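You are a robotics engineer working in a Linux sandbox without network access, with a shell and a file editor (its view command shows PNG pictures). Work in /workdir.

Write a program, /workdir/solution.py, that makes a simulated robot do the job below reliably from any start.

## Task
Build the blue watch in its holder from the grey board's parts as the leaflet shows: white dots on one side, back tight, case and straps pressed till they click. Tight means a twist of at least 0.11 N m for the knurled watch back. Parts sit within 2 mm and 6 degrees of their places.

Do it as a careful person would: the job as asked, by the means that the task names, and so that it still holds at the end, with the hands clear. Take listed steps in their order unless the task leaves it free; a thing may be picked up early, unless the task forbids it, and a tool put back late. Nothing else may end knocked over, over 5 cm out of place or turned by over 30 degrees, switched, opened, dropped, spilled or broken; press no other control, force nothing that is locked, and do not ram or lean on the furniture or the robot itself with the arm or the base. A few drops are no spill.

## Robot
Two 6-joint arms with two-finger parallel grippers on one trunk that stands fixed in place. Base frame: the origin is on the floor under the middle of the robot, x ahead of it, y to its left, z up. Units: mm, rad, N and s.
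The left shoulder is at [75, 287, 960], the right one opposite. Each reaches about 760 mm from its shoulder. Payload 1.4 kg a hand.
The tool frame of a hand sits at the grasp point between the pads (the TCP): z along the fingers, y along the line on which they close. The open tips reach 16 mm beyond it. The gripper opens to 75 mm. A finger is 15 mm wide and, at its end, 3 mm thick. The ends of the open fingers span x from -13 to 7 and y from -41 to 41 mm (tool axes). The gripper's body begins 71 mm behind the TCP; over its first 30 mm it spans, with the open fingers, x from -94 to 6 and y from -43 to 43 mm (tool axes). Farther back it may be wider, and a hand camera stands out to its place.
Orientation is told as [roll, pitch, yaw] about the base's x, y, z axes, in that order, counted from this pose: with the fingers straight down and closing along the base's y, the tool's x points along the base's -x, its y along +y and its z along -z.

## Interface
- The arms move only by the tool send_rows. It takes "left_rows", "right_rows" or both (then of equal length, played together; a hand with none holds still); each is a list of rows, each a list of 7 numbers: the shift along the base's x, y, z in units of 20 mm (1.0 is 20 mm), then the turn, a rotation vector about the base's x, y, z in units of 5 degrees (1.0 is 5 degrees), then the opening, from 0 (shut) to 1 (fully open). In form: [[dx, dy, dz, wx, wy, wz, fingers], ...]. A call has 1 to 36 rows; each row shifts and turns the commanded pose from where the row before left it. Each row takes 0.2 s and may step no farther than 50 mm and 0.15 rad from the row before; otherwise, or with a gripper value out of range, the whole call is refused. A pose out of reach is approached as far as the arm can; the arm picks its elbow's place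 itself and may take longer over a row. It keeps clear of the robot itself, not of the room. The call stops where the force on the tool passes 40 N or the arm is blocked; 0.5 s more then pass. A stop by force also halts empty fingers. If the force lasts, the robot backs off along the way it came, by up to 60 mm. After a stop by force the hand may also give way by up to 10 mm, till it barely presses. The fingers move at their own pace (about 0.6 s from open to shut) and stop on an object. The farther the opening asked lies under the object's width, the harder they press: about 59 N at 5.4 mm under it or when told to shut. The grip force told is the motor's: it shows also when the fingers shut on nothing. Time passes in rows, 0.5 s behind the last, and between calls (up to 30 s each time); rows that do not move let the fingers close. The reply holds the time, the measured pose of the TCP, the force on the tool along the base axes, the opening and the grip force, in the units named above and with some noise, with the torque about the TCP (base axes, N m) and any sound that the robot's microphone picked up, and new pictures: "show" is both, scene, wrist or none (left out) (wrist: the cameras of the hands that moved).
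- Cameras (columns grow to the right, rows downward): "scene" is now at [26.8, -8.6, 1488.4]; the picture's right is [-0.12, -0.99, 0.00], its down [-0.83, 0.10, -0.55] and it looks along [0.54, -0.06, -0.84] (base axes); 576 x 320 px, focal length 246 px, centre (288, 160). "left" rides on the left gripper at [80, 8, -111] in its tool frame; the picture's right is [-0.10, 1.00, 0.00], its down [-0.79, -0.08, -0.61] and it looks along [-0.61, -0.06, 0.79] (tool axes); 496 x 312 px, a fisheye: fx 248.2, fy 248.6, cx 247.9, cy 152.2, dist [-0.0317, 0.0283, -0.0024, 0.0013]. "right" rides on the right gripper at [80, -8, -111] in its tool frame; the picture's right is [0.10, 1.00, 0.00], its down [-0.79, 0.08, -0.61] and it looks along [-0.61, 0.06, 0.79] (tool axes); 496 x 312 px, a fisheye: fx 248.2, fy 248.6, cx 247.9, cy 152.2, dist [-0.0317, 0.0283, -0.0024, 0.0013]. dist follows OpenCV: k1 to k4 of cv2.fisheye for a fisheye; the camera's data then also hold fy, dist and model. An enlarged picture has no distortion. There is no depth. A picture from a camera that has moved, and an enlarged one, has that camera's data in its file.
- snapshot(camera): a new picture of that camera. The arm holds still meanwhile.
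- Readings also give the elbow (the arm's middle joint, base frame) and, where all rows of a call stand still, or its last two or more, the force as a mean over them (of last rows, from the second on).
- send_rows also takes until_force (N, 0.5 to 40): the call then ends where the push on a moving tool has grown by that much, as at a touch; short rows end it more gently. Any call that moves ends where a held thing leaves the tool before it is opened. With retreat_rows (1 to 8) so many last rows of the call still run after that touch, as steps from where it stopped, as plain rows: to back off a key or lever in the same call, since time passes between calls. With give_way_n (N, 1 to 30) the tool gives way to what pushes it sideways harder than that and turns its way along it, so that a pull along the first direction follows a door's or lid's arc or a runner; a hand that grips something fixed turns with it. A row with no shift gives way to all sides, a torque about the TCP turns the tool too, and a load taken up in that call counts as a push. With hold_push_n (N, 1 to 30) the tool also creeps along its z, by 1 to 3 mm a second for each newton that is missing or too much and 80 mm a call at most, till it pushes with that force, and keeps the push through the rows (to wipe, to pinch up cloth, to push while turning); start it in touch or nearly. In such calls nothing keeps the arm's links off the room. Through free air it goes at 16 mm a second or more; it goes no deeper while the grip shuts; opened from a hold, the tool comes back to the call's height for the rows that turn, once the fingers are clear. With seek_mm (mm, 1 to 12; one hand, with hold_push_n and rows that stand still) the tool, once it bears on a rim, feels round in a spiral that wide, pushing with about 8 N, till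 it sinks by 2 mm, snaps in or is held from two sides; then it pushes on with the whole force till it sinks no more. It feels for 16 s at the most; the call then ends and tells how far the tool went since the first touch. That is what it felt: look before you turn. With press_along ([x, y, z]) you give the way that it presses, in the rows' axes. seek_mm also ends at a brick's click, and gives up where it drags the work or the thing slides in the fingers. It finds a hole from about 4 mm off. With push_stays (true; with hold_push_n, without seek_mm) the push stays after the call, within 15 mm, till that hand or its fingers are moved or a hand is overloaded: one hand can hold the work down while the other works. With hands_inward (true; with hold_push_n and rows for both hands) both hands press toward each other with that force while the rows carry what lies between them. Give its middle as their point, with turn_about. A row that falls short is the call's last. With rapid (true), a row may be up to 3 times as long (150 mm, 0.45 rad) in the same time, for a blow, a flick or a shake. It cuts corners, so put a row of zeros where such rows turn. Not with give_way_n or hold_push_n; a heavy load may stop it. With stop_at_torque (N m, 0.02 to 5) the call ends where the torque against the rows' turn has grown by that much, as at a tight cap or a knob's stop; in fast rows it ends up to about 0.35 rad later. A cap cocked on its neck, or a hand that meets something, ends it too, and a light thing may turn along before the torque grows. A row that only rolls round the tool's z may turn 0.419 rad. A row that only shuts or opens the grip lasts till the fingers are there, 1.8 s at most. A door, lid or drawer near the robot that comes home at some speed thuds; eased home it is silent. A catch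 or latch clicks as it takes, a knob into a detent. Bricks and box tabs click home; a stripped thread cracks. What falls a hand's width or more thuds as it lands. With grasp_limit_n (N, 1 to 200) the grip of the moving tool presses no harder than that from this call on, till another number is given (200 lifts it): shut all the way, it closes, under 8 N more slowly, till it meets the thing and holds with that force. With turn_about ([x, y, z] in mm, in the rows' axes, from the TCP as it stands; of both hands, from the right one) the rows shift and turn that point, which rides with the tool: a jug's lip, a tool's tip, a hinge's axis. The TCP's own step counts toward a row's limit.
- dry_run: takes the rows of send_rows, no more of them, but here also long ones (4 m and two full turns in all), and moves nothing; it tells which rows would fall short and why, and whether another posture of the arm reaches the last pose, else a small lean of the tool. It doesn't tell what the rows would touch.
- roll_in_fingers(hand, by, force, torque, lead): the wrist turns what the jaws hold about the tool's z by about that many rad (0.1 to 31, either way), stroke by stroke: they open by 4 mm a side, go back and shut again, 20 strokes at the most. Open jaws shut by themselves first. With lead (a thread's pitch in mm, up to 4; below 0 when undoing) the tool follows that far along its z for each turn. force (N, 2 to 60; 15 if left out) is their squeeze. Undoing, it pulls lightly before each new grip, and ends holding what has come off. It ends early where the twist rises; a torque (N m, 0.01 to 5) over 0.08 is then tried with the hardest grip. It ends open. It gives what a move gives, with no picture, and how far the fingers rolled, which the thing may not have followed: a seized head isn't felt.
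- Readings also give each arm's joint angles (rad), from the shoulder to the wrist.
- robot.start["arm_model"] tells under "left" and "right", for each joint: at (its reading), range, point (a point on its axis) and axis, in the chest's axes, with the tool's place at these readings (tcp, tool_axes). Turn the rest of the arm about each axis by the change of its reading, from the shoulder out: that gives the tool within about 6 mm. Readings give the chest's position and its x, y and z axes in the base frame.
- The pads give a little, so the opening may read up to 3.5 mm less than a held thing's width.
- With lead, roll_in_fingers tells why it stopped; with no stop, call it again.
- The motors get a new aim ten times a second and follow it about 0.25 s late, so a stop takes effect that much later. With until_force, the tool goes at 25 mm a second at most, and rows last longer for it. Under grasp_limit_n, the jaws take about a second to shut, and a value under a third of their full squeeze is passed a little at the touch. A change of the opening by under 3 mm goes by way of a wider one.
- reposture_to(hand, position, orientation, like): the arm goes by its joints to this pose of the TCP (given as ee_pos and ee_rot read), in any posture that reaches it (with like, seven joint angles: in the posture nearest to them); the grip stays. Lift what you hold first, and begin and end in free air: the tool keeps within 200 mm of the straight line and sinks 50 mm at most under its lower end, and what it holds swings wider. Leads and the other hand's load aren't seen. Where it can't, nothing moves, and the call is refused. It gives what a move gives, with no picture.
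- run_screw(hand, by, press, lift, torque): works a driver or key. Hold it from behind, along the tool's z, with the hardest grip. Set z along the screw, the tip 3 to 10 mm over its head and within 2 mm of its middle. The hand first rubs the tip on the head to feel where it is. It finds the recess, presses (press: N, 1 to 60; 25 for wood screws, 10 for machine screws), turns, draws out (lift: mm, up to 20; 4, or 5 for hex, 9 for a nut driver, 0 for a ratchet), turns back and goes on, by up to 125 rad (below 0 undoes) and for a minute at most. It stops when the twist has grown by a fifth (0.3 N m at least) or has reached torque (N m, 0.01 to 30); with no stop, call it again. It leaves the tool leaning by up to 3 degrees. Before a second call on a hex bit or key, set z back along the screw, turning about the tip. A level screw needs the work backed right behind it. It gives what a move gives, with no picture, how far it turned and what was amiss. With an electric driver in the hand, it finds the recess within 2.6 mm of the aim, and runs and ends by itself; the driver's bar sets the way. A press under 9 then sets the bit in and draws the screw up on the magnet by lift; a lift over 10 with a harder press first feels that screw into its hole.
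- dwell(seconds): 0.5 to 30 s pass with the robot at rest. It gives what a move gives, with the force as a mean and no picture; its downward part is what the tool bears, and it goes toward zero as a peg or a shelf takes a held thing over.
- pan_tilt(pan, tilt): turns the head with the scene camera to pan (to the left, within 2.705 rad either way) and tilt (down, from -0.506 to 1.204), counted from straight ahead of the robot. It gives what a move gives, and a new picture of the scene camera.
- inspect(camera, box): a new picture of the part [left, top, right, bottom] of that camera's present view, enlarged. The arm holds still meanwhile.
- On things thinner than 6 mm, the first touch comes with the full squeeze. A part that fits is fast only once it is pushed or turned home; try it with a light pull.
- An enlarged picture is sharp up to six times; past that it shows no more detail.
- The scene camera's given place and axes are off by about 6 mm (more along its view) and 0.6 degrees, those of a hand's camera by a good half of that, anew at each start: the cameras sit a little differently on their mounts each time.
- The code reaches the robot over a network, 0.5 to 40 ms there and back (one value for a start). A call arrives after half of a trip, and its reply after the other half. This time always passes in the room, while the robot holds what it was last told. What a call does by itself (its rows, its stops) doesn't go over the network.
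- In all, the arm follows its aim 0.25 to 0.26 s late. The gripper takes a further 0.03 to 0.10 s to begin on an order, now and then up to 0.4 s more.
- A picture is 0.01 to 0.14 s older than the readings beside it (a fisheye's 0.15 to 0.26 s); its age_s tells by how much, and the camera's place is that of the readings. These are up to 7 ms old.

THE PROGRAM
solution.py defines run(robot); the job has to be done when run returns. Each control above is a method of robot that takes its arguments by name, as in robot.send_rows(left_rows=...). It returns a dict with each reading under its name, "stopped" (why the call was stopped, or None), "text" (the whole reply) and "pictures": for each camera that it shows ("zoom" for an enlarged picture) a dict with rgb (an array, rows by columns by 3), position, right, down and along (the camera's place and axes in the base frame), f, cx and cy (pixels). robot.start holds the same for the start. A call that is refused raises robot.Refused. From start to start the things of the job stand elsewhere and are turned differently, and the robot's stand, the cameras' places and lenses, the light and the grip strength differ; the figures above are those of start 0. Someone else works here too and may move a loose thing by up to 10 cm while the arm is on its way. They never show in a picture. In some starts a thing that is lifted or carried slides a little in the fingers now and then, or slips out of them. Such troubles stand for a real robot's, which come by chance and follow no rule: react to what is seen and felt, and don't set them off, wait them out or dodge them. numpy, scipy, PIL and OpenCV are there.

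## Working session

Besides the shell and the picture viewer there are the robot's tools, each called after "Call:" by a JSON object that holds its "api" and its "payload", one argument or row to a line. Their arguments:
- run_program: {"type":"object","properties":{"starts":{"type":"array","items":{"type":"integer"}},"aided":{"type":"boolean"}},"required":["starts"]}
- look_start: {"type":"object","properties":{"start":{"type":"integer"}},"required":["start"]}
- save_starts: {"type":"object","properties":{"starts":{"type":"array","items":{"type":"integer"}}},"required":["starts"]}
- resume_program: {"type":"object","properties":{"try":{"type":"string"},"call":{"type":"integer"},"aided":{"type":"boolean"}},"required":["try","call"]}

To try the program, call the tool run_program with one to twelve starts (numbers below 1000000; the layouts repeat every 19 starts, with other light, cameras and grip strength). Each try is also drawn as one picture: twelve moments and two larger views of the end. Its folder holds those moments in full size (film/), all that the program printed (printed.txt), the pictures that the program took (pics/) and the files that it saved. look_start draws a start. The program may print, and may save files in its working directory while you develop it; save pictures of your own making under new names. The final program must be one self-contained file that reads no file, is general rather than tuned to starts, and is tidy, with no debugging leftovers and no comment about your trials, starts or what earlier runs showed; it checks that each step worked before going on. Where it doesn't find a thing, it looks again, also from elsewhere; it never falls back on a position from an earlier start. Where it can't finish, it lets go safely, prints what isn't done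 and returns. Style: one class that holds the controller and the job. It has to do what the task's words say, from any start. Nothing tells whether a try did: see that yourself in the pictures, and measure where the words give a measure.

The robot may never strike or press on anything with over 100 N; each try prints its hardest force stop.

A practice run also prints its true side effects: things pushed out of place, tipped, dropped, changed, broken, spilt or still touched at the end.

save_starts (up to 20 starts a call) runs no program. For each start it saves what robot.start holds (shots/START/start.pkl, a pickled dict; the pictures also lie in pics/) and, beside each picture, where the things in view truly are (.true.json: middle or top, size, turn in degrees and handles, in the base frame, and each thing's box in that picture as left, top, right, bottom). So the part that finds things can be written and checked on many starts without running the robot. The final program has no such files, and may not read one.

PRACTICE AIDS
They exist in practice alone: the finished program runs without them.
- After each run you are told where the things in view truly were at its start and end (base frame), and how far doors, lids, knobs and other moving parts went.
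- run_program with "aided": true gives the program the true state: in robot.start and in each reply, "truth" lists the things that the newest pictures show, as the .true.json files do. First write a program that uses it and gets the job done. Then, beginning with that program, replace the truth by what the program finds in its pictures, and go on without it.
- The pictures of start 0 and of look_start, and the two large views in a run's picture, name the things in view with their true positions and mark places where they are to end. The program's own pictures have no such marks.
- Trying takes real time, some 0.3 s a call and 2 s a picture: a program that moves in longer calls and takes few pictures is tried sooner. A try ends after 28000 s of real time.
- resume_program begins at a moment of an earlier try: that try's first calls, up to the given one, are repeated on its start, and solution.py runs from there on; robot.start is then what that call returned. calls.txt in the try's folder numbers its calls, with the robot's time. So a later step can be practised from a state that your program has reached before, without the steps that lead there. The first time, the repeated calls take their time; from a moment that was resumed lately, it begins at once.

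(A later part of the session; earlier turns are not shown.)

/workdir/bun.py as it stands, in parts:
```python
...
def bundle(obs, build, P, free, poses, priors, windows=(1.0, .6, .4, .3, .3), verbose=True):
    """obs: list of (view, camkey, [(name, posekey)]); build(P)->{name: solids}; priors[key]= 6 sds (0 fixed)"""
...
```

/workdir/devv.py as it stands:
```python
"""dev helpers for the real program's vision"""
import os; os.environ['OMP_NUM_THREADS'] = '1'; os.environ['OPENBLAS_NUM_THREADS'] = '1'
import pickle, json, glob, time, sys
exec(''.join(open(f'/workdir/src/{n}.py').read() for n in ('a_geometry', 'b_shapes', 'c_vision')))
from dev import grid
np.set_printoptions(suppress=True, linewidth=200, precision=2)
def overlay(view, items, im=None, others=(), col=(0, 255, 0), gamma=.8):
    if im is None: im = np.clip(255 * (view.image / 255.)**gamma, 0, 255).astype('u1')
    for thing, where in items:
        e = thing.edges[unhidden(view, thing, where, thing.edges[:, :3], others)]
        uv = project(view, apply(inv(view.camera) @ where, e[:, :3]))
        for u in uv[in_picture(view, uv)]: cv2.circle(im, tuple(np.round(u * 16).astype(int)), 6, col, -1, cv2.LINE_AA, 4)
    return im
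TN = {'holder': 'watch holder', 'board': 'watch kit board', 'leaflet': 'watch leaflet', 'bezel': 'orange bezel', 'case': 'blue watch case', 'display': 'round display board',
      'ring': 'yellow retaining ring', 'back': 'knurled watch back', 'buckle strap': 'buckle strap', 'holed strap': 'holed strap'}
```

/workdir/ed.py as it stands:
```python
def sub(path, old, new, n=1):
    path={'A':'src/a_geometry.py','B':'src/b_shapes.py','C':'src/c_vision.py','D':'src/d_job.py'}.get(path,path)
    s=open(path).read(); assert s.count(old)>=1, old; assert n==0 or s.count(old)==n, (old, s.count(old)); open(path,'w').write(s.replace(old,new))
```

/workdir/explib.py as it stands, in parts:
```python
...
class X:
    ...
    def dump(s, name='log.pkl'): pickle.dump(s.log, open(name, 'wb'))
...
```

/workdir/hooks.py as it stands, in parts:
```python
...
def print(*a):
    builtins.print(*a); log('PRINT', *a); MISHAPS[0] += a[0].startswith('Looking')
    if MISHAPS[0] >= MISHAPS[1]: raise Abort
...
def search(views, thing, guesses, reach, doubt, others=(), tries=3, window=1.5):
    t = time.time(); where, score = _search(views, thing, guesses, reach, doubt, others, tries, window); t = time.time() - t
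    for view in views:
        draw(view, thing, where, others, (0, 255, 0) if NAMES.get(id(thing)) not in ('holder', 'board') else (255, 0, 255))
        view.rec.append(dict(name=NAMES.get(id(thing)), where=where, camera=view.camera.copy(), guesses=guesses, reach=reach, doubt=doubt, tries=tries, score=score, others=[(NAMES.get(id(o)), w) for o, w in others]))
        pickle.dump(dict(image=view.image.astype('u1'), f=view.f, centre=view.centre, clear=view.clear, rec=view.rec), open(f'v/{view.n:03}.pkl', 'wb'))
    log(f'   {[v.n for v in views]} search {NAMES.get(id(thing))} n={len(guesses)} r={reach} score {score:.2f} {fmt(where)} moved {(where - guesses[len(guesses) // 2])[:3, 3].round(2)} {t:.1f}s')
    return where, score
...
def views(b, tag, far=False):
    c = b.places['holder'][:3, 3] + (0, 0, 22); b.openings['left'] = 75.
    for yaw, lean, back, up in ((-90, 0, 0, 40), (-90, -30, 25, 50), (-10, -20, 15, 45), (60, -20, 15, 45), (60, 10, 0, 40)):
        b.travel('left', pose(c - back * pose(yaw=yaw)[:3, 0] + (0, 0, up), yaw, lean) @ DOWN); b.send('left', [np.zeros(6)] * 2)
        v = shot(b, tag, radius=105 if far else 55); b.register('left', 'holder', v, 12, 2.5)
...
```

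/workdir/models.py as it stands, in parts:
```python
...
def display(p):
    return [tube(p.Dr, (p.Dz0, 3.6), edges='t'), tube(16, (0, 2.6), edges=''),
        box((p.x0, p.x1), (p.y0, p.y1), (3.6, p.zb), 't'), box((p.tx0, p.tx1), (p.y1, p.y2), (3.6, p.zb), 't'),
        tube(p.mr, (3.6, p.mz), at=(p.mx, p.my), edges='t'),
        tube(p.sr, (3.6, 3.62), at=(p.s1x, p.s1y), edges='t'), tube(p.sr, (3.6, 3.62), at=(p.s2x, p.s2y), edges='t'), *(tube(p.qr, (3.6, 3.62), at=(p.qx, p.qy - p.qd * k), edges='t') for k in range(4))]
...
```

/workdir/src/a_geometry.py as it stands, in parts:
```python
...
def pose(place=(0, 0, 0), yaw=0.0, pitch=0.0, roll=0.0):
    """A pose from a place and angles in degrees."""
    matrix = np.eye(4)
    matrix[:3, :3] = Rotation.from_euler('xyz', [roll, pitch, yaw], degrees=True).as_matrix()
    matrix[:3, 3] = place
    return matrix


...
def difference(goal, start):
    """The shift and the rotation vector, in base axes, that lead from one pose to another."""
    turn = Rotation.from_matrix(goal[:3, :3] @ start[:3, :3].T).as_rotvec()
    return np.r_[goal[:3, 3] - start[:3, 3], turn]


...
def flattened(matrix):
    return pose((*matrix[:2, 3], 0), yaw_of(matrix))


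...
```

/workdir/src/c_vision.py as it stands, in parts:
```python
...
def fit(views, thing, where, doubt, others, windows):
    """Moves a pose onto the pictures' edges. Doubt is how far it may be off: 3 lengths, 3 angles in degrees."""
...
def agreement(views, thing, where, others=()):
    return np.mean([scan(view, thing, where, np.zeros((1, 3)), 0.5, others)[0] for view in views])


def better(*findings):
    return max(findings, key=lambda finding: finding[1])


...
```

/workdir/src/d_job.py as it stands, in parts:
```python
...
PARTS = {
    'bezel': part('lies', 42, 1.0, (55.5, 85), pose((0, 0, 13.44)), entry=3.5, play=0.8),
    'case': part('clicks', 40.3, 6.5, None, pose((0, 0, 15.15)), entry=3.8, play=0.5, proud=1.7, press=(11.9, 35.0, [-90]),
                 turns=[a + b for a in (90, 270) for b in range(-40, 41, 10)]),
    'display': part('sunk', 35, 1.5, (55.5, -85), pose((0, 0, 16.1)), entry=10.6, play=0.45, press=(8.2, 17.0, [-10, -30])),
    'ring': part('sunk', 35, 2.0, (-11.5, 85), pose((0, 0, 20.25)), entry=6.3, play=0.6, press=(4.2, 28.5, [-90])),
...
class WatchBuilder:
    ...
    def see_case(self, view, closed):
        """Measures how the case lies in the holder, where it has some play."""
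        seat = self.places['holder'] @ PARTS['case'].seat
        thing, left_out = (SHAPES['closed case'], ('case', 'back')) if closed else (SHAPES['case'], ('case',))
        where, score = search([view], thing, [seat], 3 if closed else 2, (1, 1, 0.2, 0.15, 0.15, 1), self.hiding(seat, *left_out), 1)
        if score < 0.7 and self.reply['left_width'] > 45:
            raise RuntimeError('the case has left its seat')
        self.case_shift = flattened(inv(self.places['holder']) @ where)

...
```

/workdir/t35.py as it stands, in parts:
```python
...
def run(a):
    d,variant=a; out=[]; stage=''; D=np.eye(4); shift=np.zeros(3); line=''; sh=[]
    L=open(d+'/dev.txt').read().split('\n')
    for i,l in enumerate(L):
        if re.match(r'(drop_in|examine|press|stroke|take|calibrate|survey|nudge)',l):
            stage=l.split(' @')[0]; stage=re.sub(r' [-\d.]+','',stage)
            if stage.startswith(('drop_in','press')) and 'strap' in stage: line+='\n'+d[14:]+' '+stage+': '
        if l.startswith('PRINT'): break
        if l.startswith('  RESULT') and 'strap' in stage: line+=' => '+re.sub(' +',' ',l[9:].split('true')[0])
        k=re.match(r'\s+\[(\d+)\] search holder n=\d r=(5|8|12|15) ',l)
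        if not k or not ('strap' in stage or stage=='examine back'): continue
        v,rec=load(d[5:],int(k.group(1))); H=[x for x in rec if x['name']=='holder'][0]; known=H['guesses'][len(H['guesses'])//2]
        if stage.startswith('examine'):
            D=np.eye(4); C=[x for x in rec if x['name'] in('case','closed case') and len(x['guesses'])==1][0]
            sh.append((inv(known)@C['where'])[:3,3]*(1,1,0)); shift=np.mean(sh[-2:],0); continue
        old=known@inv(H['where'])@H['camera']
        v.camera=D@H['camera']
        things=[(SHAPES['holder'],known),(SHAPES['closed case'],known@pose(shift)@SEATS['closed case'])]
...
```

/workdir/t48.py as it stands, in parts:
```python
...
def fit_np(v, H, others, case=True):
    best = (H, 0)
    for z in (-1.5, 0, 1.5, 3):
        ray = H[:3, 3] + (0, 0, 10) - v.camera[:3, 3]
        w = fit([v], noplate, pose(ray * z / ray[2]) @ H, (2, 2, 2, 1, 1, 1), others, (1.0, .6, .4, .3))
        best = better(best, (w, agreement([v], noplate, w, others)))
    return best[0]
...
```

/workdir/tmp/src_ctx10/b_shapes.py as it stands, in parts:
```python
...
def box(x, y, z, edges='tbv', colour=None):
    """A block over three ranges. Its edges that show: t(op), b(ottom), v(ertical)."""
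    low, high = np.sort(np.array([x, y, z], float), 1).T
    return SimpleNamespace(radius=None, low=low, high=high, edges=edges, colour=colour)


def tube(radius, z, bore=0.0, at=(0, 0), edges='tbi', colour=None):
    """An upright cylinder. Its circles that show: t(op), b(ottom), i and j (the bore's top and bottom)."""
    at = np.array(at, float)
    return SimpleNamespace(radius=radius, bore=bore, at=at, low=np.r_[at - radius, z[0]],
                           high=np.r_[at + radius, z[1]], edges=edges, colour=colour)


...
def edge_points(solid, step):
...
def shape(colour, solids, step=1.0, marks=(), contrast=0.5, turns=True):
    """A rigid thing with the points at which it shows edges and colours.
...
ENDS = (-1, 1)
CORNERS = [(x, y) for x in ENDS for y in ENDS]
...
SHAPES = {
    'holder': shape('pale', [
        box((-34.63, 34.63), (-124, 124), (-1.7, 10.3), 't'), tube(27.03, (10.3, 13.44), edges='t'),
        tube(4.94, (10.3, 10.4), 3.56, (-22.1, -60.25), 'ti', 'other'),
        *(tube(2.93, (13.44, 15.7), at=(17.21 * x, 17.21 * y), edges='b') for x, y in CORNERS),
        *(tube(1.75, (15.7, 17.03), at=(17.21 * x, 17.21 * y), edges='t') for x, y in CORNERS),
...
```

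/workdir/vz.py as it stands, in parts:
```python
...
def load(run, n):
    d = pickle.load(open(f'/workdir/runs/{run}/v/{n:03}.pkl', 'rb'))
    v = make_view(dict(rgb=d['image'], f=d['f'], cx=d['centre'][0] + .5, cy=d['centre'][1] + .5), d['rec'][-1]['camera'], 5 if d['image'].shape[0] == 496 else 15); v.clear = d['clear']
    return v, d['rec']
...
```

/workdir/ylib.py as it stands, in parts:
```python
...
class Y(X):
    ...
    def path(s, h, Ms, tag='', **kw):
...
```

```bash
cd /workdir && cat > t49.py <<'EOF'
from bun import *
from t48 import fit_np
import re
P = dict(inn=34., out=35., oz=9.3, dr=27.03, dz=13.44, dotx=-22.1, doty=-60.25, dot1=4.94, dot0=3.56, px=17.21, pr=2.93, pr1=1.75, pz1=17.03, sx=5.98, sy0=23.5, sy1=35.38, sz=19.17, rx=5.43, ry=40., rz=21.2,
         cz=15.15, cr=20.17, cb=18.57, cz0=4.19, ch=11.86, gr=13.09, gz=1.32, cdy=-22.62, cdr=2.01, lx=9.92, ly=25.39, lz0=5.23, lz1=9.54, tx=7.95, ty=35.38, tz0=4.45, tz1=5.97, hx=4.6, hy0=30.56, hy1=33.58, hz=10.43)
def build(P):
    p = SimpleNamespace(**P); c = p.cz - 15.15
    holder = [box((-p.inn, p.inn), (-124, 124), (-1.7, 10.3), 't'), box((-p.out, p.out), (-125, 125), (-1.7, p.oz), 't'), tube(p.dr, (10.3, p.dz), edges='t'),
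        tube(p.dot1, (10.3, 10.4), p.dot0, (p.dotx, p.doty), 'ti', 'other'),
        *(tube(p.pr, (p.dz, 15.7), at=(p.px * x, p.px * y), edges='b') for x, y in CORNERS),
        *(tube(p.pr1, (15.7, p.pz1), at=(p.px * x, p.px * y), edges='t') for x, y in CORNERS),
        *(tube(1.6, (p.dz, 24.2), at=(11.9 * x, 22.7 * y), edges='') for x, y in CORNERS),
        *(box((-p.sx, p.sx), (p.sy0 * y, p.sy1 * y), (10.3, p.sz), 'tv') for y in ENDS),
        *(box((-p.rx, p.rx), (p.ry * y, 119.4 * y), (10.3, p.rz)) for y in ENDS)]
    case = [tube(p.cr, (p.cz0 + c, p.ch + c), p.cb), tube(19.4, (c, p.cz0 + c), p.cb, edges=''),
        tube(p.cb, (c, p.gz + c), p.gr, edges='i'), tube(p.gr, (c, 1.22 + c), edges='', colour='other'),
        tube(p.cdr, (p.lz1 + c, p.lz1 + .02 + c), at=(0, p.cdy), edges='t', colour='other'),
        *(box((-p.lx, p.lx), (19.3 * y, p.ly * y), (p.lz0 + c, p.lz1 + c)) for y in ENDS),
        *(box((-p.tx, p.tx), (p.ly * y, p.ty * y), (p.tz0 + c, p.tz1 + c)) for y in ENDS),
        *(box((-p.hx, p.hx), (p.hy0 * y, p.hy1 * y), (p.tz1 + c, p.hz + c), 't', 'other') for y in ENDS)]
    bez = [tube(21.02, (0.2 - 1.71, 4.94 - 1.71), 19.67, edges='')]
    return dict(holder=holder, case=case + bez)
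if __name__ == '__main__':
    obs, poses, priors = [], {'H': np.eye(4)}, {'H': [0] * 6}
    for d in sorted(glob.glob('runs/04[12]_start*')):
        run = d[5:]; L = open(d + '/dev.txt').read()
        m = re.findall(r'examine case.*?\n.*?\[(\d+)\] search holder.*?\[(\d+)\] search holder', L, re.S)
        if not m: continue
        ns = [int(x) for x in m[-1]]
        m = re.search(r'drop_in display.*?\n.*?\[(\d+)\] search holder', L, re.S)
        for n in ns:
            v, rec = load(run, n)
            h = [r for r in rec if r['name'] == 'holder'][-1]; v.camera = h['camera']
            others = [(SHAPES[a], w) for a, w in h['others']]
            w = fit_np(v, h['where'], others)
            poses[run, n] = inv(w) @ v.camera
            obs.append((v, (run, n), [('holder', 'H'), ('case', run)]))
        v.camera = poses[run, n]
        poses[run] = flattened(search([v], SHAPES['case'], [pose((0, 0, 15.15))], 2, (1, 1, .2, .15, .15, 1), (), 1)[0]) @ pose((0, 0, 15.15)); priors[run] = [1, 1, 0, 0, 0, 1]
    free = [k for k in P if k not in ('out', 'sy0', 'ch')]
    print(len(obs)); t = time.time()
    bundle(obs, build, P, free, poses, priors, (.6, .4, .3, .3))
    print(time.time() - t)
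    pickle.dump((P, poses), open('/tmp/t49.pkl', 'wb'))
EOF
python3 t49.py
```

```text
46
rms 0.242 inl 0.505 inn=35.00(1) oz=10.29(1) dr=27.17(1) dz=13.31(3) dotx=-22.31(2) doty=-60.73(3) dot1=5.00(2) dot0=3.60(2) px=17.38(1) pr=2.86(2) pr1=1.74(2) pz1=17.26(4) sx=5.92(2) sy1=35.89(4) sz=19.33(15) rx=5.43(1) ry=40.45(2) rz=21.51(2) cz=15.43(2) cr=20.37(1) cb=18.75(1) cz0=3.99(3) gr=13.27(1) gz=1.17(3) cdy=-23.48(4) cdr=1.97(3) lx=10.03(1) ly=25.54(1) lz0=5.07(7) lz1=9.39(2) tx=8.00(1) ty=35.65(1) tz0=4.70(3) tz1=5.97(2) hx=4.92(3) hy0=30.71(2) hy1=33.90(2) hz=10.19(2)
112.36032772064209
```

```bash
cd /workdir && cat > t50.py <<'EOF'
"""t50.py 'regex' variant... : holder registrations replayed; compared with a multi-start joint fit"""
from vz import *
import re, multiprocessing as mp
H0 = SHAPES['holder']
def with_edges(e): return SimpleNamespace(**{**vars(H0), 'edges': e})
NP = with_edges(np.vstack([edge_points(s, 1.0) for s in H0.solids[1:]]))
def jobs(pat):
    out = []
    for d in sorted(glob.glob(pat)):
        stage = None; idx = 0; k0 = 0
        for l in open(d + '/dev.txt'):
            if l.startswith('PRINT Looking'): break
            if re.match(r'(drop_in|examine|press|stroke|take|calibrate|survey|nudge)', l): stage = re.sub(r' [-\d.]+', '', l.split(' @')[0]); idx += 1; k0 = 0
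            k = re.match(r'\s+\[(\d+)\] search holder n=\d r=(5|8|12|15) ', l)
            if k and stage.split()[0] in ('drop_in', 'examine', 'press', 'stroke'):
                k0 += 1
                if k0 <= 4: out.append((d[5:], int(k.group(1)), stage + (str(k0) if stage.startswith('examine') else ''), idx))
    return out
def along(v, w, z):
    ray = w[:3, 3] + (0, 0, 15) - v.camera[:3, 3]; return pose(ray * z / ray[2]) @ w
def gold(v, H, oth, C):
    known = H['guesses'][len(H['guesses']) // 2]; best = (H['where'], 0)
    for z in (-2, -1, 0, 1, 2, 3, 4):
        w = fit([v], H0, along(v, H['where'], z), (1, 1, .15, 1, 1, 1), oth, (.6, .4, .3))
        w = fit([v], H0, w, (1, 1, 1, 1, 1, 1), oth, (.3, .3))
        s = agreement([v], NP, w, oth) + .5 * agreement([v], H0, w, oth)
        if C:
            o = [(SHAPES[m], w @ inv(known) @ p) for m, p in C['others']]
            s += search([v], SHAPES[C['name']], [w @ pose((0, 0, 15.15))], 1.5, (1, 1, .05, .05, .05, 1), o, 1, .6)[1]
        best = better(best, (w, s))
    return best
def old(v, H, oth, C): return H['where'], H['score']
def np1(v, H, oth, C):
    w = fit([v], NP, H['where'], (2, 2, 2, 1, 1, 1), oth, (1.5, 1., .6, .4, .3)); return w, agreement([v], H0, w, oth)
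def np2(v, H, oth, C):
    w = fit([v], NP, H['where'], (2, 2, 2, .5, .5, .5), oth, (1.5, 1., .6, .4))
    w = fit([v], H0, w, (2, 2, 2, 1, 1, 1), oth, (.3, .3)); return w, agreement([v], H0, w, oth)
def run(a):
    (r, n, stage, idx), variant = a
    v, rec = load(r, n); H = [x for x in rec if x['name'] == 'holder'][0]; v.camera = H['camera']
    oth = [(SHAPES[m], w) for m, w in H['others']]; known = H['guesses'][len(H['guesses']) // 2]
    C = [x for x in rec if x['name'] in ('case', 'closed case') and len(x['guesses']) == 1 and x['reach'] in (2, 3)]
    t = time.time(); w, sc = globals()[variant](v, H, oth, C[0] if C else None)
    at = pose((0, 0, 25)); return np.r_[difference(w @ at, known @ at) * [1, 1, 1, 57.3, 57.3, 57.3], sc, time.time() - t]
def results(J, variant):
    f = f'/tmp/t50_{variant}.pkl'; R = pickle.load(open(f, 'rb')) if os.path.exists(f) else {}
    todo = [j for j in J if j[:2] not in R]
    with mp.Pool() as p: R.update(zip([j[:2] for j in todo], p.map(run, [(j, variant) for j in todo], chunksize=4)))
    pickle.dump(R, open(f, 'wb')); return np.array([R[j[:2]] for j in J])
def report(J, variant):
    G, R, O = results(J, 'gold'), results(J, variant), results(J, 'old'); print('==', variant, 'time', R[:, 7].mean().round(2))
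    for s in sorted({j[2] for j in J}):
        m = np.array([j[2] == s for j in J]); d = (R - G)[m]
        k = np.array([k for k in range(1, len(J)) if m[k] and J[k][0] == J[k - 1][0] and J[k][3] == J[k - 1][3]], int)
        jump = (R[k] - (R[k - 1] - O[k - 1]))[:, :3] if len(k) else np.zeros((1, 3))
        print(f'{s:18} n={m.sum():3} med', np.median(d[:, :5], 0), 'sd', d[:, :3].std(0), '|z|>1:', (abs(d[:, 2]) > 1).sum(), 'jump sd', jump.std(0))
def main():
    J = [j for j in jobs('runs/04[012]_start*') if re.search(sys.argv[1], j[2])]; print(len(J))
    for variant in sys.argv[2:]: report(J, variant)
if __name__ == '__main__': main()
EOF
time python3 t50.py 'drop_in (display|ring)' old gold np1 np2
```

```text
165
== old time 0.0
drop_in display    n=104 med [-0.01 -0.03 -0.06 -0.02 -0.03] sd [0.05 0.41 0.98] |z|>1: 29 jump sd [0.38 0.5  0.36]
drop_in ring       n= 61 med [-0.   -0.   -0.    0.   -0.02] sd [0.06 0.36 0.71] |z|>1: 10 jump sd [0.52 0.51 0.42]
== gold time 2.08
drop_in display    n=104 med [0. 0. 0. 0. 0.] sd [0. 0. 0.] |z|>1: 0 jump sd [0.4  0.62 1.01]
drop_in ring       n= 61 med [0. 0. 0. 0. 0.] sd [0. 0. 0.] |z|>1: 0 jump sd [0.52 0.62 0.76]
== np1 time 0.24
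drop_in display    n=104 med [0.04 0.05 0.25 0.15 0.29] sd [0.07 0.35 0.81] |z|>1: 21 jump sd [0.39 0.47 0.38]
drop_in ring       n= 61 med [ 0.01 -0.05 -0.01  0.04  0.19] sd [0.06 0.36 0.69] |z|>1: 7 jump sd [0.52 0.51 0.35]
== np2 time 0.32
drop_in display    n=104 med [ 0.    0.01  0.02  0.01 -0.01] sd [0.06 0.37 0.92] |z|>1: 23 jump sd [0.39 0.49 0.66]
drop_in ring       n= 61 med [ 0.    0.03  0.03  0.01 -0.01] sd [0.06 0.33 0.61] |z|>1: 6 jump sd [0.53 0.56 0.59]
real	3m45.069s
user	7m9.910s
sys	0m8.239s
```

```bash
cd /workdir && cat > t51.py <<'EOF'
from t50 import *
J = [j for j in jobs('runs/04[012]_start*') if re.search(sys.argv[1], j[2])]
O = results(J, 'old'); Rs = [results(J, v) for v in sys.argv[2:]]
for key in sorted({(j[0], j[3], j[2]) for j in J}):
    m = np.array([(j[0], j[3], j[2]) == key for j in J])
    print(f'{key[0][2:].replace("_start", "."):5}', key[2][-8:], ' | '.join(' '.join(f'{z:4.1f}' for z in (R - O)[m, 2]).ljust(19) for R in Rs))
EOF
python3 t51.py 'drop_in display' gold np1 np2
```

```text
0.10   display  1.9  1.9  0.1  0.1 |  1.9  1.6  1.6  1.7 |  0.0  0.0  0.0  1.0
0.11   display -1.2 -0.0  1.5      |  0.7  1.7  1.6      |  0.0  1.4  1.6     
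0.12   display -0.1 -0.0           | -0.6 -0.5           | -0.0 -0.0          
0.13   display  1.5  1.5  1.8  1.5 |  1.8  1.8  1.9  1.8 |  1.4  1.8  2.0  1.8
0.16   display  0.1 -0.0  0.1 -0.0 | -0.2 -0.2 -0.1 -0.1 | -0.0 -0.0 -0.0 -0.0
0.17   display  0.1  0.5 -0.1 -0.1 |  0.4  0.4  0.3  0.2 |  0.0  0.0 -0.0  0.0
0.18   display -1.8  0.4           |  0.4  0.5           |  0.0  0.0          
0.3    display -0.1  0.6 -0.1  0.6 |  0.4  0.8  0.8  0.1 |  0.0  0.0  0.0  0.3
0.6    display -0.0  1.7  1.6  1.5 |  2.1  2.0  2.0  1.9 |  1.6  2.2  2.3  1.4
0.7    display  0.6  0.8  0.8      |  0.3  0.3  0.3      | -0.0  0.5  0.5     
0.9    display -1.9  2.1  1.2  1.3 |  0.1  2.1  1.9  2.0 | -0.0  2.6  2.8  2.9
1.0    display  0.1 -0.1  0.2      |  0.1  0.7  0.7      | -0.0  0.0  0.0     
1.14   display  0.6 -0.1 -0.1      |  0.6  0.6  0.2      |  0.0  0.0 -0.0     
1.15   display -0.1  0.5 -0.0 -0.1 |  0.1  0.2 -0.1  0.1 |  0.0  0.3 -0.0 -0.0
1.16   display  0.1 -1.4  0.0  0.0 | -0.2 -0.2 -0.1 -0.1 | -0.0 -0.0 -0.0 -0.0
1.17   display  0.4  0.1  0.1  0.1 |  0.1 -0.2 -0.2 -0.2 |  0.0 -0.0  0.0 -0.0
1.2    display -2.1 -0.0  0.4  0.0 |  0.1  0.4  0.3  0.4 |  0.0  0.0  0.0  0.0
1.4    display -0.1  0.0 -0.0      |  0.2  0.6  0.2      | -0.0  0.0 -0.0     
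1.5    display -1.9  0.0 -0.1      |  0.7  0.3  0.4      |  0.0  0.0  0.4     
1.8    display -0.1 -1.9 -0.1      | -0.3 -0.2 -0.3      | -0.0  0.0 -0.0     
1.9    display  0.7  0.9           |  0.3  0.3           |  0.5  0.6          
2.1    display  0.0  1.0  0.2 -0.0 |  0.3  0.2  0.4  0.7 | -0.0  0.0  0.0  0.0
2.22   display  2.7  0.5  2.7  2.7 |  1.9  1.6  1.6  1.7 |  0.0  0.0  0.4  2.6
2.23   display -0.0  0.0  0.8      |  0.6  0.3  0.4      |  0.6  0.6  0.8     
2.26   display -1.9  0.0 -0.3  0.0 |  0.4  0.4  0.2  0.5 |  0.0  0.0 -0.1  0.0
2.27   display  0.2  0.1  0.1  0.5 |  1.9  1.8  1.7  1.8 |  3.0  0.0  2.8  2.9
2.30   display  0.7  2.4  2.1  0.7 |  0.5  1.8  1.8  1.8 |  0.6  2.1  2.1  2.1
2.32   display  0.5 -0.0 -0.0      |  0.3  0.3  0.1      |  0.0  0.0  0.0     
2.36   display -1.9 -0.0  0.8 -0.0 |  0.2  0.2  0.2  0.3 |  0.0  0.3  0.4  0.5
2.37   display -1.6  0.6  0.0      | -0.3  0.1 -0.1      |  0.0  0.5 -0.0     
```

```bash
cd /workdir && cat >> t50.py <<'EOF'
EOF
python3 - <<'EOF'
s=open('/workdir/t50.py').read()
s=s.replace("def run(a):", '''def np3(v, H, oth, C):
    w = H['where']
    for _ in range(3): w = fit([v], NP, w, (2, 2, 2, 1, 1, 1), oth, (1.5, 1., .6, .4, .3))
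    return w, agreement([v], H0, w, oth)
def np4(v, H, oth, C):
    w = fit([v], NP, along(v, H['where'], 4), (3, 3, 5, 1, 1, 1), oth, (1.5, 1., .6, .4, .3))
    return w, agreement([v], H0, w, oth)
def hi(v, H, oth, C):
    w = fit([v], H0, along(v, H['where'], 3), (3, 3, 3, 1, 1, 1), oth, (.6, .4, .3))
    return w, agreement([v], H0, w, oth)
def run(a):''')
s=s.replace("            if l.startswith('PRINT Looking'): break\n","            if l.startswith('PRINT Looking') and 'left its' in l: break\n")
open('/workdir/t50.py','w').write(s)
EOF
time python3 t51.py 'drop_in display' np1 np3 np4 hi
```

```text
0.10   display  1.9  1.6  1.6  1.7 |  2.5  1.8  1.9  1.9 |  2.6  4.4  1.9  1.9 |  2.2  2.4  2.3  2.3
0.11   display  0.7  1.7  1.6      |  0.7  1.8  1.7      |  0.8  1.8  1.7      |  0.6  3.3  3.4     
0.12   display -0.6 -0.5           | -0.7 -0.6           | -0.9 -0.5           |  0.0  0.0          
0.13   display  1.8  1.8  1.9  1.8 |  2.0  2.0  2.0  1.9 |  1.9  1.9  2.0  1.9 |  1.4  2.1  2.0  1.9
0.16   display -0.2 -0.2 -0.1 -0.1 | -0.2 -0.2 -0.1 -0.1 | -0.1 -0.1 -0.1 -0.1 |  0.0  0.0  0.0  0.0
0.17   display  0.4  0.4  0.3  0.2 |  0.4  0.4  0.3  0.3 |  0.6  0.5  0.4  0.3 |  0.0  0.0  0.0  0.0
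0.18   display  0.4  0.5           |  0.4  0.6           |  0.5  0.6           |  0.0  0.0          
0.3    display  0.4  0.8  0.8  0.1 |  0.3  0.9  0.9  0.1 |  0.5  0.8  1.0  0.2 |  0.0  0.5  0.5  0.6
0.6    display  2.1  2.0  2.0  1.9 |  2.4  2.3  2.2  2.1 |  2.3  2.3  2.2  2.1 |  1.7  2.2  2.3  1.4
0.7    display  0.3  0.3  0.3      |  0.3  0.3  0.4      |  0.4  0.3  0.5      |  0.0  0.5  0.5     
0.9    display  0.1  2.1  1.9  2.0 |  0.1  2.2  2.1  2.2 |  0.1  2.2  2.6  2.2 |  0.1  2.6  2.6  2.6
1.0    display  0.1  0.7  0.7      |  0.1  0.8  0.8      |  0.2  0.8  0.9      |  0.0  0.0  0.0     
1.10   display  2.0  1.7  1.6  1.5 |  2.4  1.9  1.9  1.9 |  2.3  1.9  2.0  1.8 |  2.5  4.0  2.2  2.3
1.14   display  0.6  0.6  0.2      |  0.6  0.8  0.3      |  0.7  0.8  0.3      |  0.0  0.2  0.0     
1.15   display  0.1  0.2 -0.1  0.1 |  0.2  0.3  0.1  0.1 |  0.2  0.3  0.0  0.1 |  0.0  0.4  0.4  0.4
1.16   display -0.2 -0.2 -0.1 -0.1 | -0.2 -0.2 -0.1 -0.1 | -0.1 -0.1 -0.1 -0.1 |  0.0  0.0  0.0  0.0
1.17   display  0.1 -0.2 -0.2 -0.2 |  0.1 -0.2 -0.2 -0.3 |  1.3 -0.2  0.6  0.7 |  0.1  0.0  0.0  0.0
1.2    display  0.1  0.4  0.3  0.4 |  0.1  0.4  0.4  0.4 |  0.2  0.5  0.5  0.5 |  0.0  0.0  0.0  0.0
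1.4    display  0.2  0.6  0.2      |  0.3  0.7  0.3      |  0.3  0.8  0.3      |  0.0  0.0  0.3     
1.5    display  0.7  0.3  0.4      |  0.9  0.3  0.5      |  0.9  0.4  0.5      |  0.0  0.0  0.4     
1.8    display -0.3 -0.2 -0.3      | -0.3 -0.2 -0.3      | -0.2 -0.2 -0.3      |  0.0  0.0  0.0     
1.9    display  0.3  0.3           |  0.3  0.3           |  0.4  0.4           |  0.6  0.7          
2.1    display  0.3  0.2  0.4  0.7 |  0.3  0.3  0.4  0.8 |  0.4  1.0  0.5  0.8 |  0.0  0.0  0.0  0.0
2.20   display  0.2  0.3  0.2  0.2 |  0.2  0.3  0.2  0.2 |  0.3  0.3  0.2  0.2 |  0.0  0.6  0.3  0.4
2.22   display  1.9  1.6  1.6  1.7 |  2.2  1.9  1.8  1.9 |  2.2  2.1  2.1  2.1 |  2.8  2.8  3.0  2.8
2.23   display  0.6  0.3  0.4      |  0.7  0.3  0.4      |  0.7  0.3  0.5      |  0.6  0.7  0.8     
2.24   display  2.1  2.0  2.0  2.0 |  2.4  2.2  2.2  2.2 |  2.3  2.2  2.1  2.1 |  2.6  2.5  2.5  2.5
2.26   display  0.4  0.4  0.2  0.5 |  0.5  0.6  0.3  0.6 |  0.6  0.7  0.3  0.6 |  0.1  0.1  0.0  0.1
2.27   display  1.9  1.8  1.7  1.8 |  2.2  2.0  2.0  2.0 |  2.1  2.6  1.9  2.0 |  3.0  2.4  2.8  2.9
2.30   display  0.5  1.8  1.8  1.8 |  0.5  2.0  1.9  1.9 |  0.6  2.0  1.9  1.9 |  0.7  2.1  2.2  2.2
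2.32   display  0.3  0.3  0.1      |  0.4  0.4  0.1      |  0.5  0.5  0.2      |  0.0  0.0  0.5     
2.33   display  0.1  0.2  0.4      |  0.2  0.3  0.5      |  0.2  0.3  0.5      |  0.4  0.5  0.5     
2.36   display  0.2  0.2  0.2  0.3 |  0.3  0.2  0.3  0.3 |  0.3  1.3  0.3  0.4 |  0.0  0.4  0.5  0.5
2.37   display -0.3  0.1 -0.1      | -0.3  0.2  0.0      | -0.2  0.2  0.0      |  0.1  0.5  0.5     
real	1m6.511s
user	2m3.229s
sys	0m6.069s
```

```bash
cd /workdir && python3 - <<'EOF'
s=open('/workdir/t50.py').read()
s=s.replace("def run(a):", '''def nps(v, H, oth, C):
    return search([v], NP, H['guesses'], H['reach'], H['doubt'], oth, H['tries'])
def np5(v, H, oth, C):
    w = fit([v], NP, H['where'], (5, 5, 5, 1, 1, 1), oth, (1.5, 1., 1., .6, .6, .4, .3)); return w, agreement([v], H0, w, oth)
def run(a):''')
s=s.replace("G, R, O = results(J, 'gold')", "G, R, O = results(J, 'np5')")
open('/workdir/t50.py','w').write(s)
EOF
time python3 t50.py '^(?!.*strap)' old np5 2>&1 | cut -c1-150
```

```text
1363
== old time 0.0
drop_in back       n= 76 med [-0.02 -0.06 -0.24 -0.15 -0.19] sd [0.08 0.37 0.9 ] |z|>1: 22 jump sd [0.72 0.58 0.55]
drop_in bezel      n=109 med [-0.06  0.04  0.06 -0.12 -0.37] sd [0.08 0.37 0.8 ] |z|>1: 23 jump sd [0.51 0.87 0.51]
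drop_in case       n=106 med [-0.05 -0.02 -0.14 -0.25 -0.51] sd [0.06 0.23 0.52] |z|>1: 6 jump sd [0.41 0.58 0.46]
drop_in display    n=119 med [-0.06 -0.13 -0.4  -0.25 -0.32] sd [0.07 0.32 0.84] |z|>1: 36 jump sd [0.37 0.48 0.34]
drop_in ring       n= 67 med [-0.03 -0.03 -0.18 -0.12 -0.24] sd [0.07 0.32 0.8 ] |z|>1: 12 jump sd [0.52 0.57 0.4 ]
examine back1      n= 45 med [-0.19  0.06  0.21  0.2   0.21] sd [0.08 0.03 0.09] |z|>1: 0 jump sd [0. 0. 0.]
examine back2      n= 45 med [-0.04  0.1  -0.02 -0.32 -0.48] sd [0.08 0.36 0.76] |z|>1: 5 jump sd [0.53 0.92 1.07]
examine bezel1     n= 35 med [-0.27  0.08  0.33  0.27  0.19] sd [0.06 0.03 0.08] |z|>1: 0 jump sd [0. 0. 0.]
examine bezel2     n= 35 med [-0.01  0.2   0.37  0.04 -0.34] sd [0.04 0.13 0.29] |z|>1: 0 jump sd [0.63 0.92 0.81]
examine case1      n= 56 med [-0.16  0.05  0.13  0.22  0.2 ] sd [0.11 0.06 0.17] |z|>1: 0 jump sd [0. 0. 0.]
examine case2      n= 56 med [-0.05  0.11  0.05 -0.31 -0.63] sd [0.05 0.27 0.67] |z|>1: 7 jump sd [0.68 0.72 0.76]
examine display1   n= 74 med [-0.17  0.06  0.2   0.22  0.22] sd [0.25 0.18 0.32] |z|>1: 2 jump sd [0. 0. 0.]
examine display2   n= 73 med [-0.03  0.18  0.19 -0.21 -0.53] sd [0.06 0.29 0.61] |z|>1: 4 jump sd [1.01 1.21 1.17]
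examine ring1      n= 25 med [-0.19  0.05  0.2   0.19  0.23] sd [0.11 0.06 0.15] |z|>1: 0 jump sd [0. 0. 0.]
examine ring2      n= 25 med [-0.04  0.08  0.04 -0.27 -0.58] sd [0.04 0.22 0.45] |z|>1: 1 jump sd [0.67 0.95 0.73]
press case         n= 66 med [-0.09 -0.02 -0.23 -0.4  -0.7 ] sd [0.05 0.26 0.61] |z|>1: 9 jump sd [0.39 0.6  0.36]
press display      n= 81 med [-0.03  0.01  0.03  0.05  0.31] sd [0.31 0.23 0.45] |z|>1: 1 jump sd [0.68 0.41 0.62]
press ring         n=  6 med [-0.04  0.03 -0.14 -0.22 -0.78] sd [0.01 0.05 0.09] |z|>1: 0 jump sd [0.15 0.08 0.12]
stroke             n=264 med [-0.06 -0.26  0.31 -0.15  0.27] sd [0.11 0.16 0.25] |z|>1: 2 jump sd [0.39 0.48 0.54]
== np5 time 0.34
drop_in back       n= 76 med [0. 0. 0. 0. 0.] sd [0. 0. 0.] |z|>1: 0 jump sd [0.71 0.56 0.63]
drop_in bezel      n=109 med [0. 0. 0. 0. 0.] sd [0. 0. 0.] |z|>1: 0 jump sd [0.51 0.84 0.54]
drop_in case       n=106 med [0. 0. 0. 0. 0.] sd [0. 0. 0.] |z|>1: 0 jump sd [0.41 0.58 0.43]
drop_in display    n=119 med [0. 0. 0. 0. 0.] sd [0. 0. 0.] |z|>1: 0 jump sd [0.38 0.45 0.39]
drop_in ring       n= 67 med [0. 0. 0. 0. 0.] sd [0. 0. 0.] |z|>1: 0 jump sd [0.52 0.58 0.34]
examine back1      n= 45 med [0. 0. 0. 0. 0.] sd [0. 0. 0.] |z|>1: 0 jump sd [0. 0. 0.]
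examine back2      n= 45 med [0. 0. 0. 0. 0.] sd [0. 0. 0.] |z|>1: 0 jump sd [0.55 0.82 0.69]
examine bezel1     n= 35 med [0. 0. 0. 0. 0.] sd [0. 0. 0.] |z|>1: 0 jump sd [0. 0. 0.]
examine bezel2     n= 35 med [0. 0. 0. 0. 0.] sd [0. 0. 0.] |z|>1: 0 jump sd [0.63 0.94 0.76]
examine case1      n= 56 med [0. 0. 0. 0. 0.] sd [0. 0. 0.] |z|>1: 0 jump sd [0. 0. 0.]
examine case2      n= 56 med [0. 0. 0. 0. 0.] sd [0. 0. 0.] |z|>1: 0 jump sd [0.66 0.64 0.55]
examine display1   n= 74 med [0. 0. 0. 0. 0.] sd [0. 0. 0.] |z|>1: 0 jump sd [0. 0. 0.]
examine display2   n= 73 med [0. 0. 0. 0. 0.] sd [0. 0. 0.] |z|>1: 0 jump sd [0.86 1.07 0.93]
examine ring1      n= 25 med [0. 0. 0. 0. 0.] sd [0. 0. 0.] |z|>1: 0 jump sd [0. 0. 0.]
examine ring2      n= 25 med [0. 0. 0. 0. 0.] sd [0. 0. 0.] |z|>1: 0 jump sd [0.68 0.86 0.45]
press case         n= 66 med [0. 0. 0. 0. 0.] sd [0. 0. 0.] |z|>1: 0 jump sd [0.38 0.52 0.35]
press display      n= 81 med [0. 0. 0. 0. 0.] sd [0. 0. 0.] |z|>1: 0 jump sd [0.32 0.25 0.54]
press ring         n=  6 med [0. 0. 0. 0. 0.] sd [0. 0. 0.] |z|>1: 0 jump sd [0.14 0.1  0.1 ]
stroke             n=264 med [0. 0. 0. 0. 0.] sd [0. 0. 0.] |z|>1: 0 jump sd [0.41 0.53 0.5 ]
real	4m12.975s
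user	7m33.064s
sys	0m30.199s
```

```bash
cd /workdir && python3 - <<'EOF'
from ed import sub
sub('B', '''SHAPES = {
    'holder': shape('pale', [
        box((-34.63, 34.63), (-124, 124), (-1.7, 10.3), 't'), tube(27.03, (10.3, 13.44), edges='t'),
        tube(4.94, (10.3, 10.4), 3.56, (-22.1, -60.25), 'ti', 'other'),
        *(tube(2.93, (13.44, 15.7), at=(17.21 * x, 17.21 * y), edges='b') for x, y in CORNERS),
        *(tube(1.75, (15.7, 17.03), at=(17.21 * x, 17.21 * y), edges='t') for x, y in CORNERS),
        *(tube(1.6, (13.44, 24.2), at=(11.9 * x, 22.7 * y), edges='') for x, y in CORNERS),
        *(box((-5.98, 5.98), (23.5 * y, 35.38 * y), (10.3, 19.17), 'tv') for y in ENDS),
        *(box((-5.43, 5.43), (40 * y, 119.4 * y), (10.3, 21.2)) for y in ENDS)], 1.5,
        [(0.1, 'dark', (-22.1 + 3 * x, -60.25 + 3 * y, 10.3)) for x, y in CORNERS]),
''', '''NEST = [tube(27.03, (10.3, 13.44), edges='t'), tube(4.94, (10.3, 10.4), 3.56, (-22.1, -60.25), 'ti', 'other'),
        *(tube(2.93, (13.44, 15.7), at=(17.21 * x, 17.21 * y), edges='b') for x, y in CORNERS),
        *(tube(1.75, (15.7, 17.03), at=(17.21 * x, 17.21 * y), edges='t') for x, y in CORNERS),
        *(tube(1.6, (13.44, 24.2), at=(11.9 * x, 22.7 * y), edges='') for x, y in CORNERS),
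        *(box((-5.98, 5.98), (23.5 * y, 35.38 * y), (10.3, 19.17), 'tv') for y in ENDS),
        *(box((-5.43, 5.43), (40 * y, 119.4 * y), (10.3, 21.2)) for y in ENDS)]
SHAPES = {
    'holder': shape('pale', [box((-34.63, 34.63), (-124, 124), (-1.7, 10.3), 't'), *NEST], 1.5,
                    [(0.1, 'dark', (-22.1 + 3 * x, -60.25 + 3 * y, 10.3)) for x, y in CORNERS]),
    'nest': shape('pale', NEST),        # the holder without its plate, whose bevel shows a second edge under glare
''')
EOF
cat > t52.py <<'EOF'
"""replays examine with the nest refit"""
from vz import *
import re, multiprocessing as mp
src = open('src/d_job.py').read(); exec(src[:src.index('TWIST =')])
NW = (1.5, 1., 1., .6, .6, .4, .3)
def blocks(pat):
    for d in sorted(glob.glob(pat)):
        L = open(d + '/dev.txt').read()
        for m in re.finditer(r'^examine (\w+) @.*?\[(\d+), (\d+)\] search.*?RESULT (\w+) (\[.*?\]) true (.*?)$', L, re.S | re.M):
            if m[0].count('examine') == 1: yield d[5:], m[1], int(m[2]), int(m[3]), m[5], m[6]
def run(a):
    r, name, n0, n1, old, true = a; views = []; shift = np.eye(4)
    for n in (n0, n1):
        v, rec = load(r, n); H = [x for x in rec if x['name'] == 'holder'][0]; v.camera = H['camera']
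        known = H['guesses'][len(H['guesses']) // 2]; oth = [(SHAPES[m], w) for m, w in H['others']]
        v.camera = known @ inv(H['where']) @ v.camera
        w = fit([v], SHAPES['nest'], known, (5, 5, 5, 1, 1, 1), oth, NW); v.camera = known @ inv(w) @ v.camera
        C = [x for x in rec if x['name'] == 'case' and len(x['guesses']) == 1 and x['reach'] == 2]
        if C:
            cw = search([v], SHAPES['case'], C[0]['guesses'], 2, C[0]['doubt'], [(SHAPES[m], w) for m, w in C[0]['others']], 1)[0]; shift = flattened(inv(known) @ cw)
        views.append(v)
    P = [x for x in rec if x['name'] == name and (x['reach'] in (1.5, 8))]
    res = [search(views, SHAPES[name], p['guesses'], p['reach'], p['doubt'], [(SHAPES[m], w) for m, w in p['others']], p['tries']) for p in P]
    where, score = better((res[0][0], res[0][1] + .03), *res[1:])
    seat = known @ shift @ PARTS[name].seat if name not in ('case', 'bezel') else P[0]['guesses'][0]
    return difference(where, seat) * [1, 1, 1, 57, 57, 57], score
if __name__ == '__main__':
    B = [b for b in blocks(sys.argv[1]) if re.search(sys.argv[2], b[1])]
    with mp.Pool() as p: R = p.map(run, B)
    for b, (d, s) in zip(B, R): print(b[0][2:].replace('_start', '.').ljust(5), b[1], re.sub(r' +', ' ', b[4]).ljust(34), '->', re.sub(r' +', ' ', str(d.round(1))).ljust(34), f'{s:.2f}', re.sub(r'^\(\d+, \[\S+ \S+', '', b[5]))
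EOF
time python3 t52.py 'runs/04[01]_start*' 'back'
```

```text
1.0   back [ 0.1 -0.1 0.9 -0.2 -0.2 -0. ]     -> [ 0. -0.1 1.1 -0. -0.2 0. ]        1.75  811.0], 12.0, 0)
1.0   back [ 0. -0.1 -0.1 -0.2 -0.2 -0. ]     -> [-0. -0.1 -0.1 -0.1 -0.2 0. ]      1.74  810.0], -168.0, 0)
1.10  back [ 0.1 -0.1 1. -0.1 -0.2 0. ]       -> [-0. -0.1 1.2 -0.2 -0.3 -0. ]      1.68  811.0], -179.0, 0)
1.10  back [ 0.1 -0. -0.1 -0.1 -0.3 0. ]      -> [-0. -0.1 0. -0.1 -0.2 0. ]        1.69  810.0], 0.0, 0)
1.14  back [ 0.1 -0.1 1. -0.1 -0.3 0. ]       -> [-0. -0. 1.2 -0.2 -0.2 0. ]        1.64  811.0], -134.0, 0)
1.14  back [ 0.1 -0.1 -0.1 -0.2 -0.3 0. ]     -> [ 0. -0.1 -0.1 -0.3 -0.3 -0. ]     1.66  810.0], 45.0, 0)
1.15  back [ 0.1 -0.1 1. -0. -0.3 0. ]        -> [ 0. -0.1 1.1 -0.1 -0.3 0. ]       1.71  811.0], -180.0, 0)
1.15  back [-0.5 0.2 0.4 0. -0.2 -0. ]        -> [ 0. -0.1 0. -0.2 -0.4 -0.1]       1.72  810.0], 0.0, 0)
1.15  back [ 0.1 -0.1 -0.1 -0.1 -0.4 0. ]     -> [ 0. -0.1 -0. -0.2 -0.5 0. ]       1.72  810.0], 0.0, 0)
1.16  back [ 0.1 -0.1 1.1 -0.2 -0.3 0. ]      -> [-0. -0.1 1.2 -0.3 -0. 0. ]        1.70  811.0], -179.0, 0)
1.16  back [ 0. 0. -0. 0. -0.3 0. ]           -> [-0. -0.1 0. -0.3 -0.2 0. ]        1.69  810.0], 0.0, 0)
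1.17  back [ 0.1 -0. 1.1 -0.2 -0.3 0. ]       -> [ 0. -0. 1.1 -0.2 -0.3 0. ]        1.66  811.0], -135.0, 0)
1.17  back [ 0.1 -0.1 -0.1 -0.2 -0.4 0. ]     -> [ 0. -0.1 -0. -0.2 -0.4 -0. ]      1.68  810.0], 44.0, 0)
1.2   back [ 0.2 -0.2 0.8 -0.1 -0.3 0. ]      -> [ 0.1 -0.1 1. -0.1 -0.2 0. ]       1.70  811.0], -134.0, 0)
1.2   back [ 0.1 -0.1 -0.2 -0.1 -0.3 0. ]     -> [ 0. -0.1 -0. -0. -0.3 -0. ]       1.72  810.0], 44.0, 0)
1.4   back [ 0.1 -0. 1.1 -0.1 -0.3 -0. ]      -> [-0. -0. 1.2 -0. -0.3 0. ]         1.67  811.0], 73.0, 0)
1.4   back [ 0.1 -0.1 -0.1 -0.2 -0.3 0. ]     -> [-0. -0. 0. 0.1 -0.2 0. ]          1.72  810.0], -108.0, 0)
1.5   back [ 0. 0. 1.1 -0. -0.2 0. ]          -> [-0. -0. 1.1 0. 0.1 0. ]           1.71  811.0], -31.0, 0)
1.5   back [ 0. 0. 0. -0.1 -0.3 -0. ]         -> [-0. -0. 0. -0.2 -0.1 0. ]         1.73  810.0], 149.0, 0)
1.8   back [ 0.1 0. 1.1 0. -0.3 0. ]          -> [-0. -0. 1.2 -0.1 -0.3 -0.1]       1.67  811.0], -134.0, 0)
1.8   back [-0.2 0.1 0.1 -0.1 -0.4 -0. ]      -> [ 0. -0.1 0.1 -0.3 -0.2 -0.1]      1.68  810.0], 47.0, 0)
1.9   back [ 0.1 -0. 1. -0.1 -0.3 0. ]        -> [ 0. -0. 1.1 -0. -0. 0. ]          1.68  811.0], -164.0, 0)
1.9   back [ 0. -0.1 -0.1 -0.2 -0.2 -0. ]     -> [ 0. -0.1 -0.1 -0.1 -0.2 -0. ]     1.71  810.0], 15.0, 0)
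real	0m46.568s
user	1m26.634s
sys	0m0.989s
```

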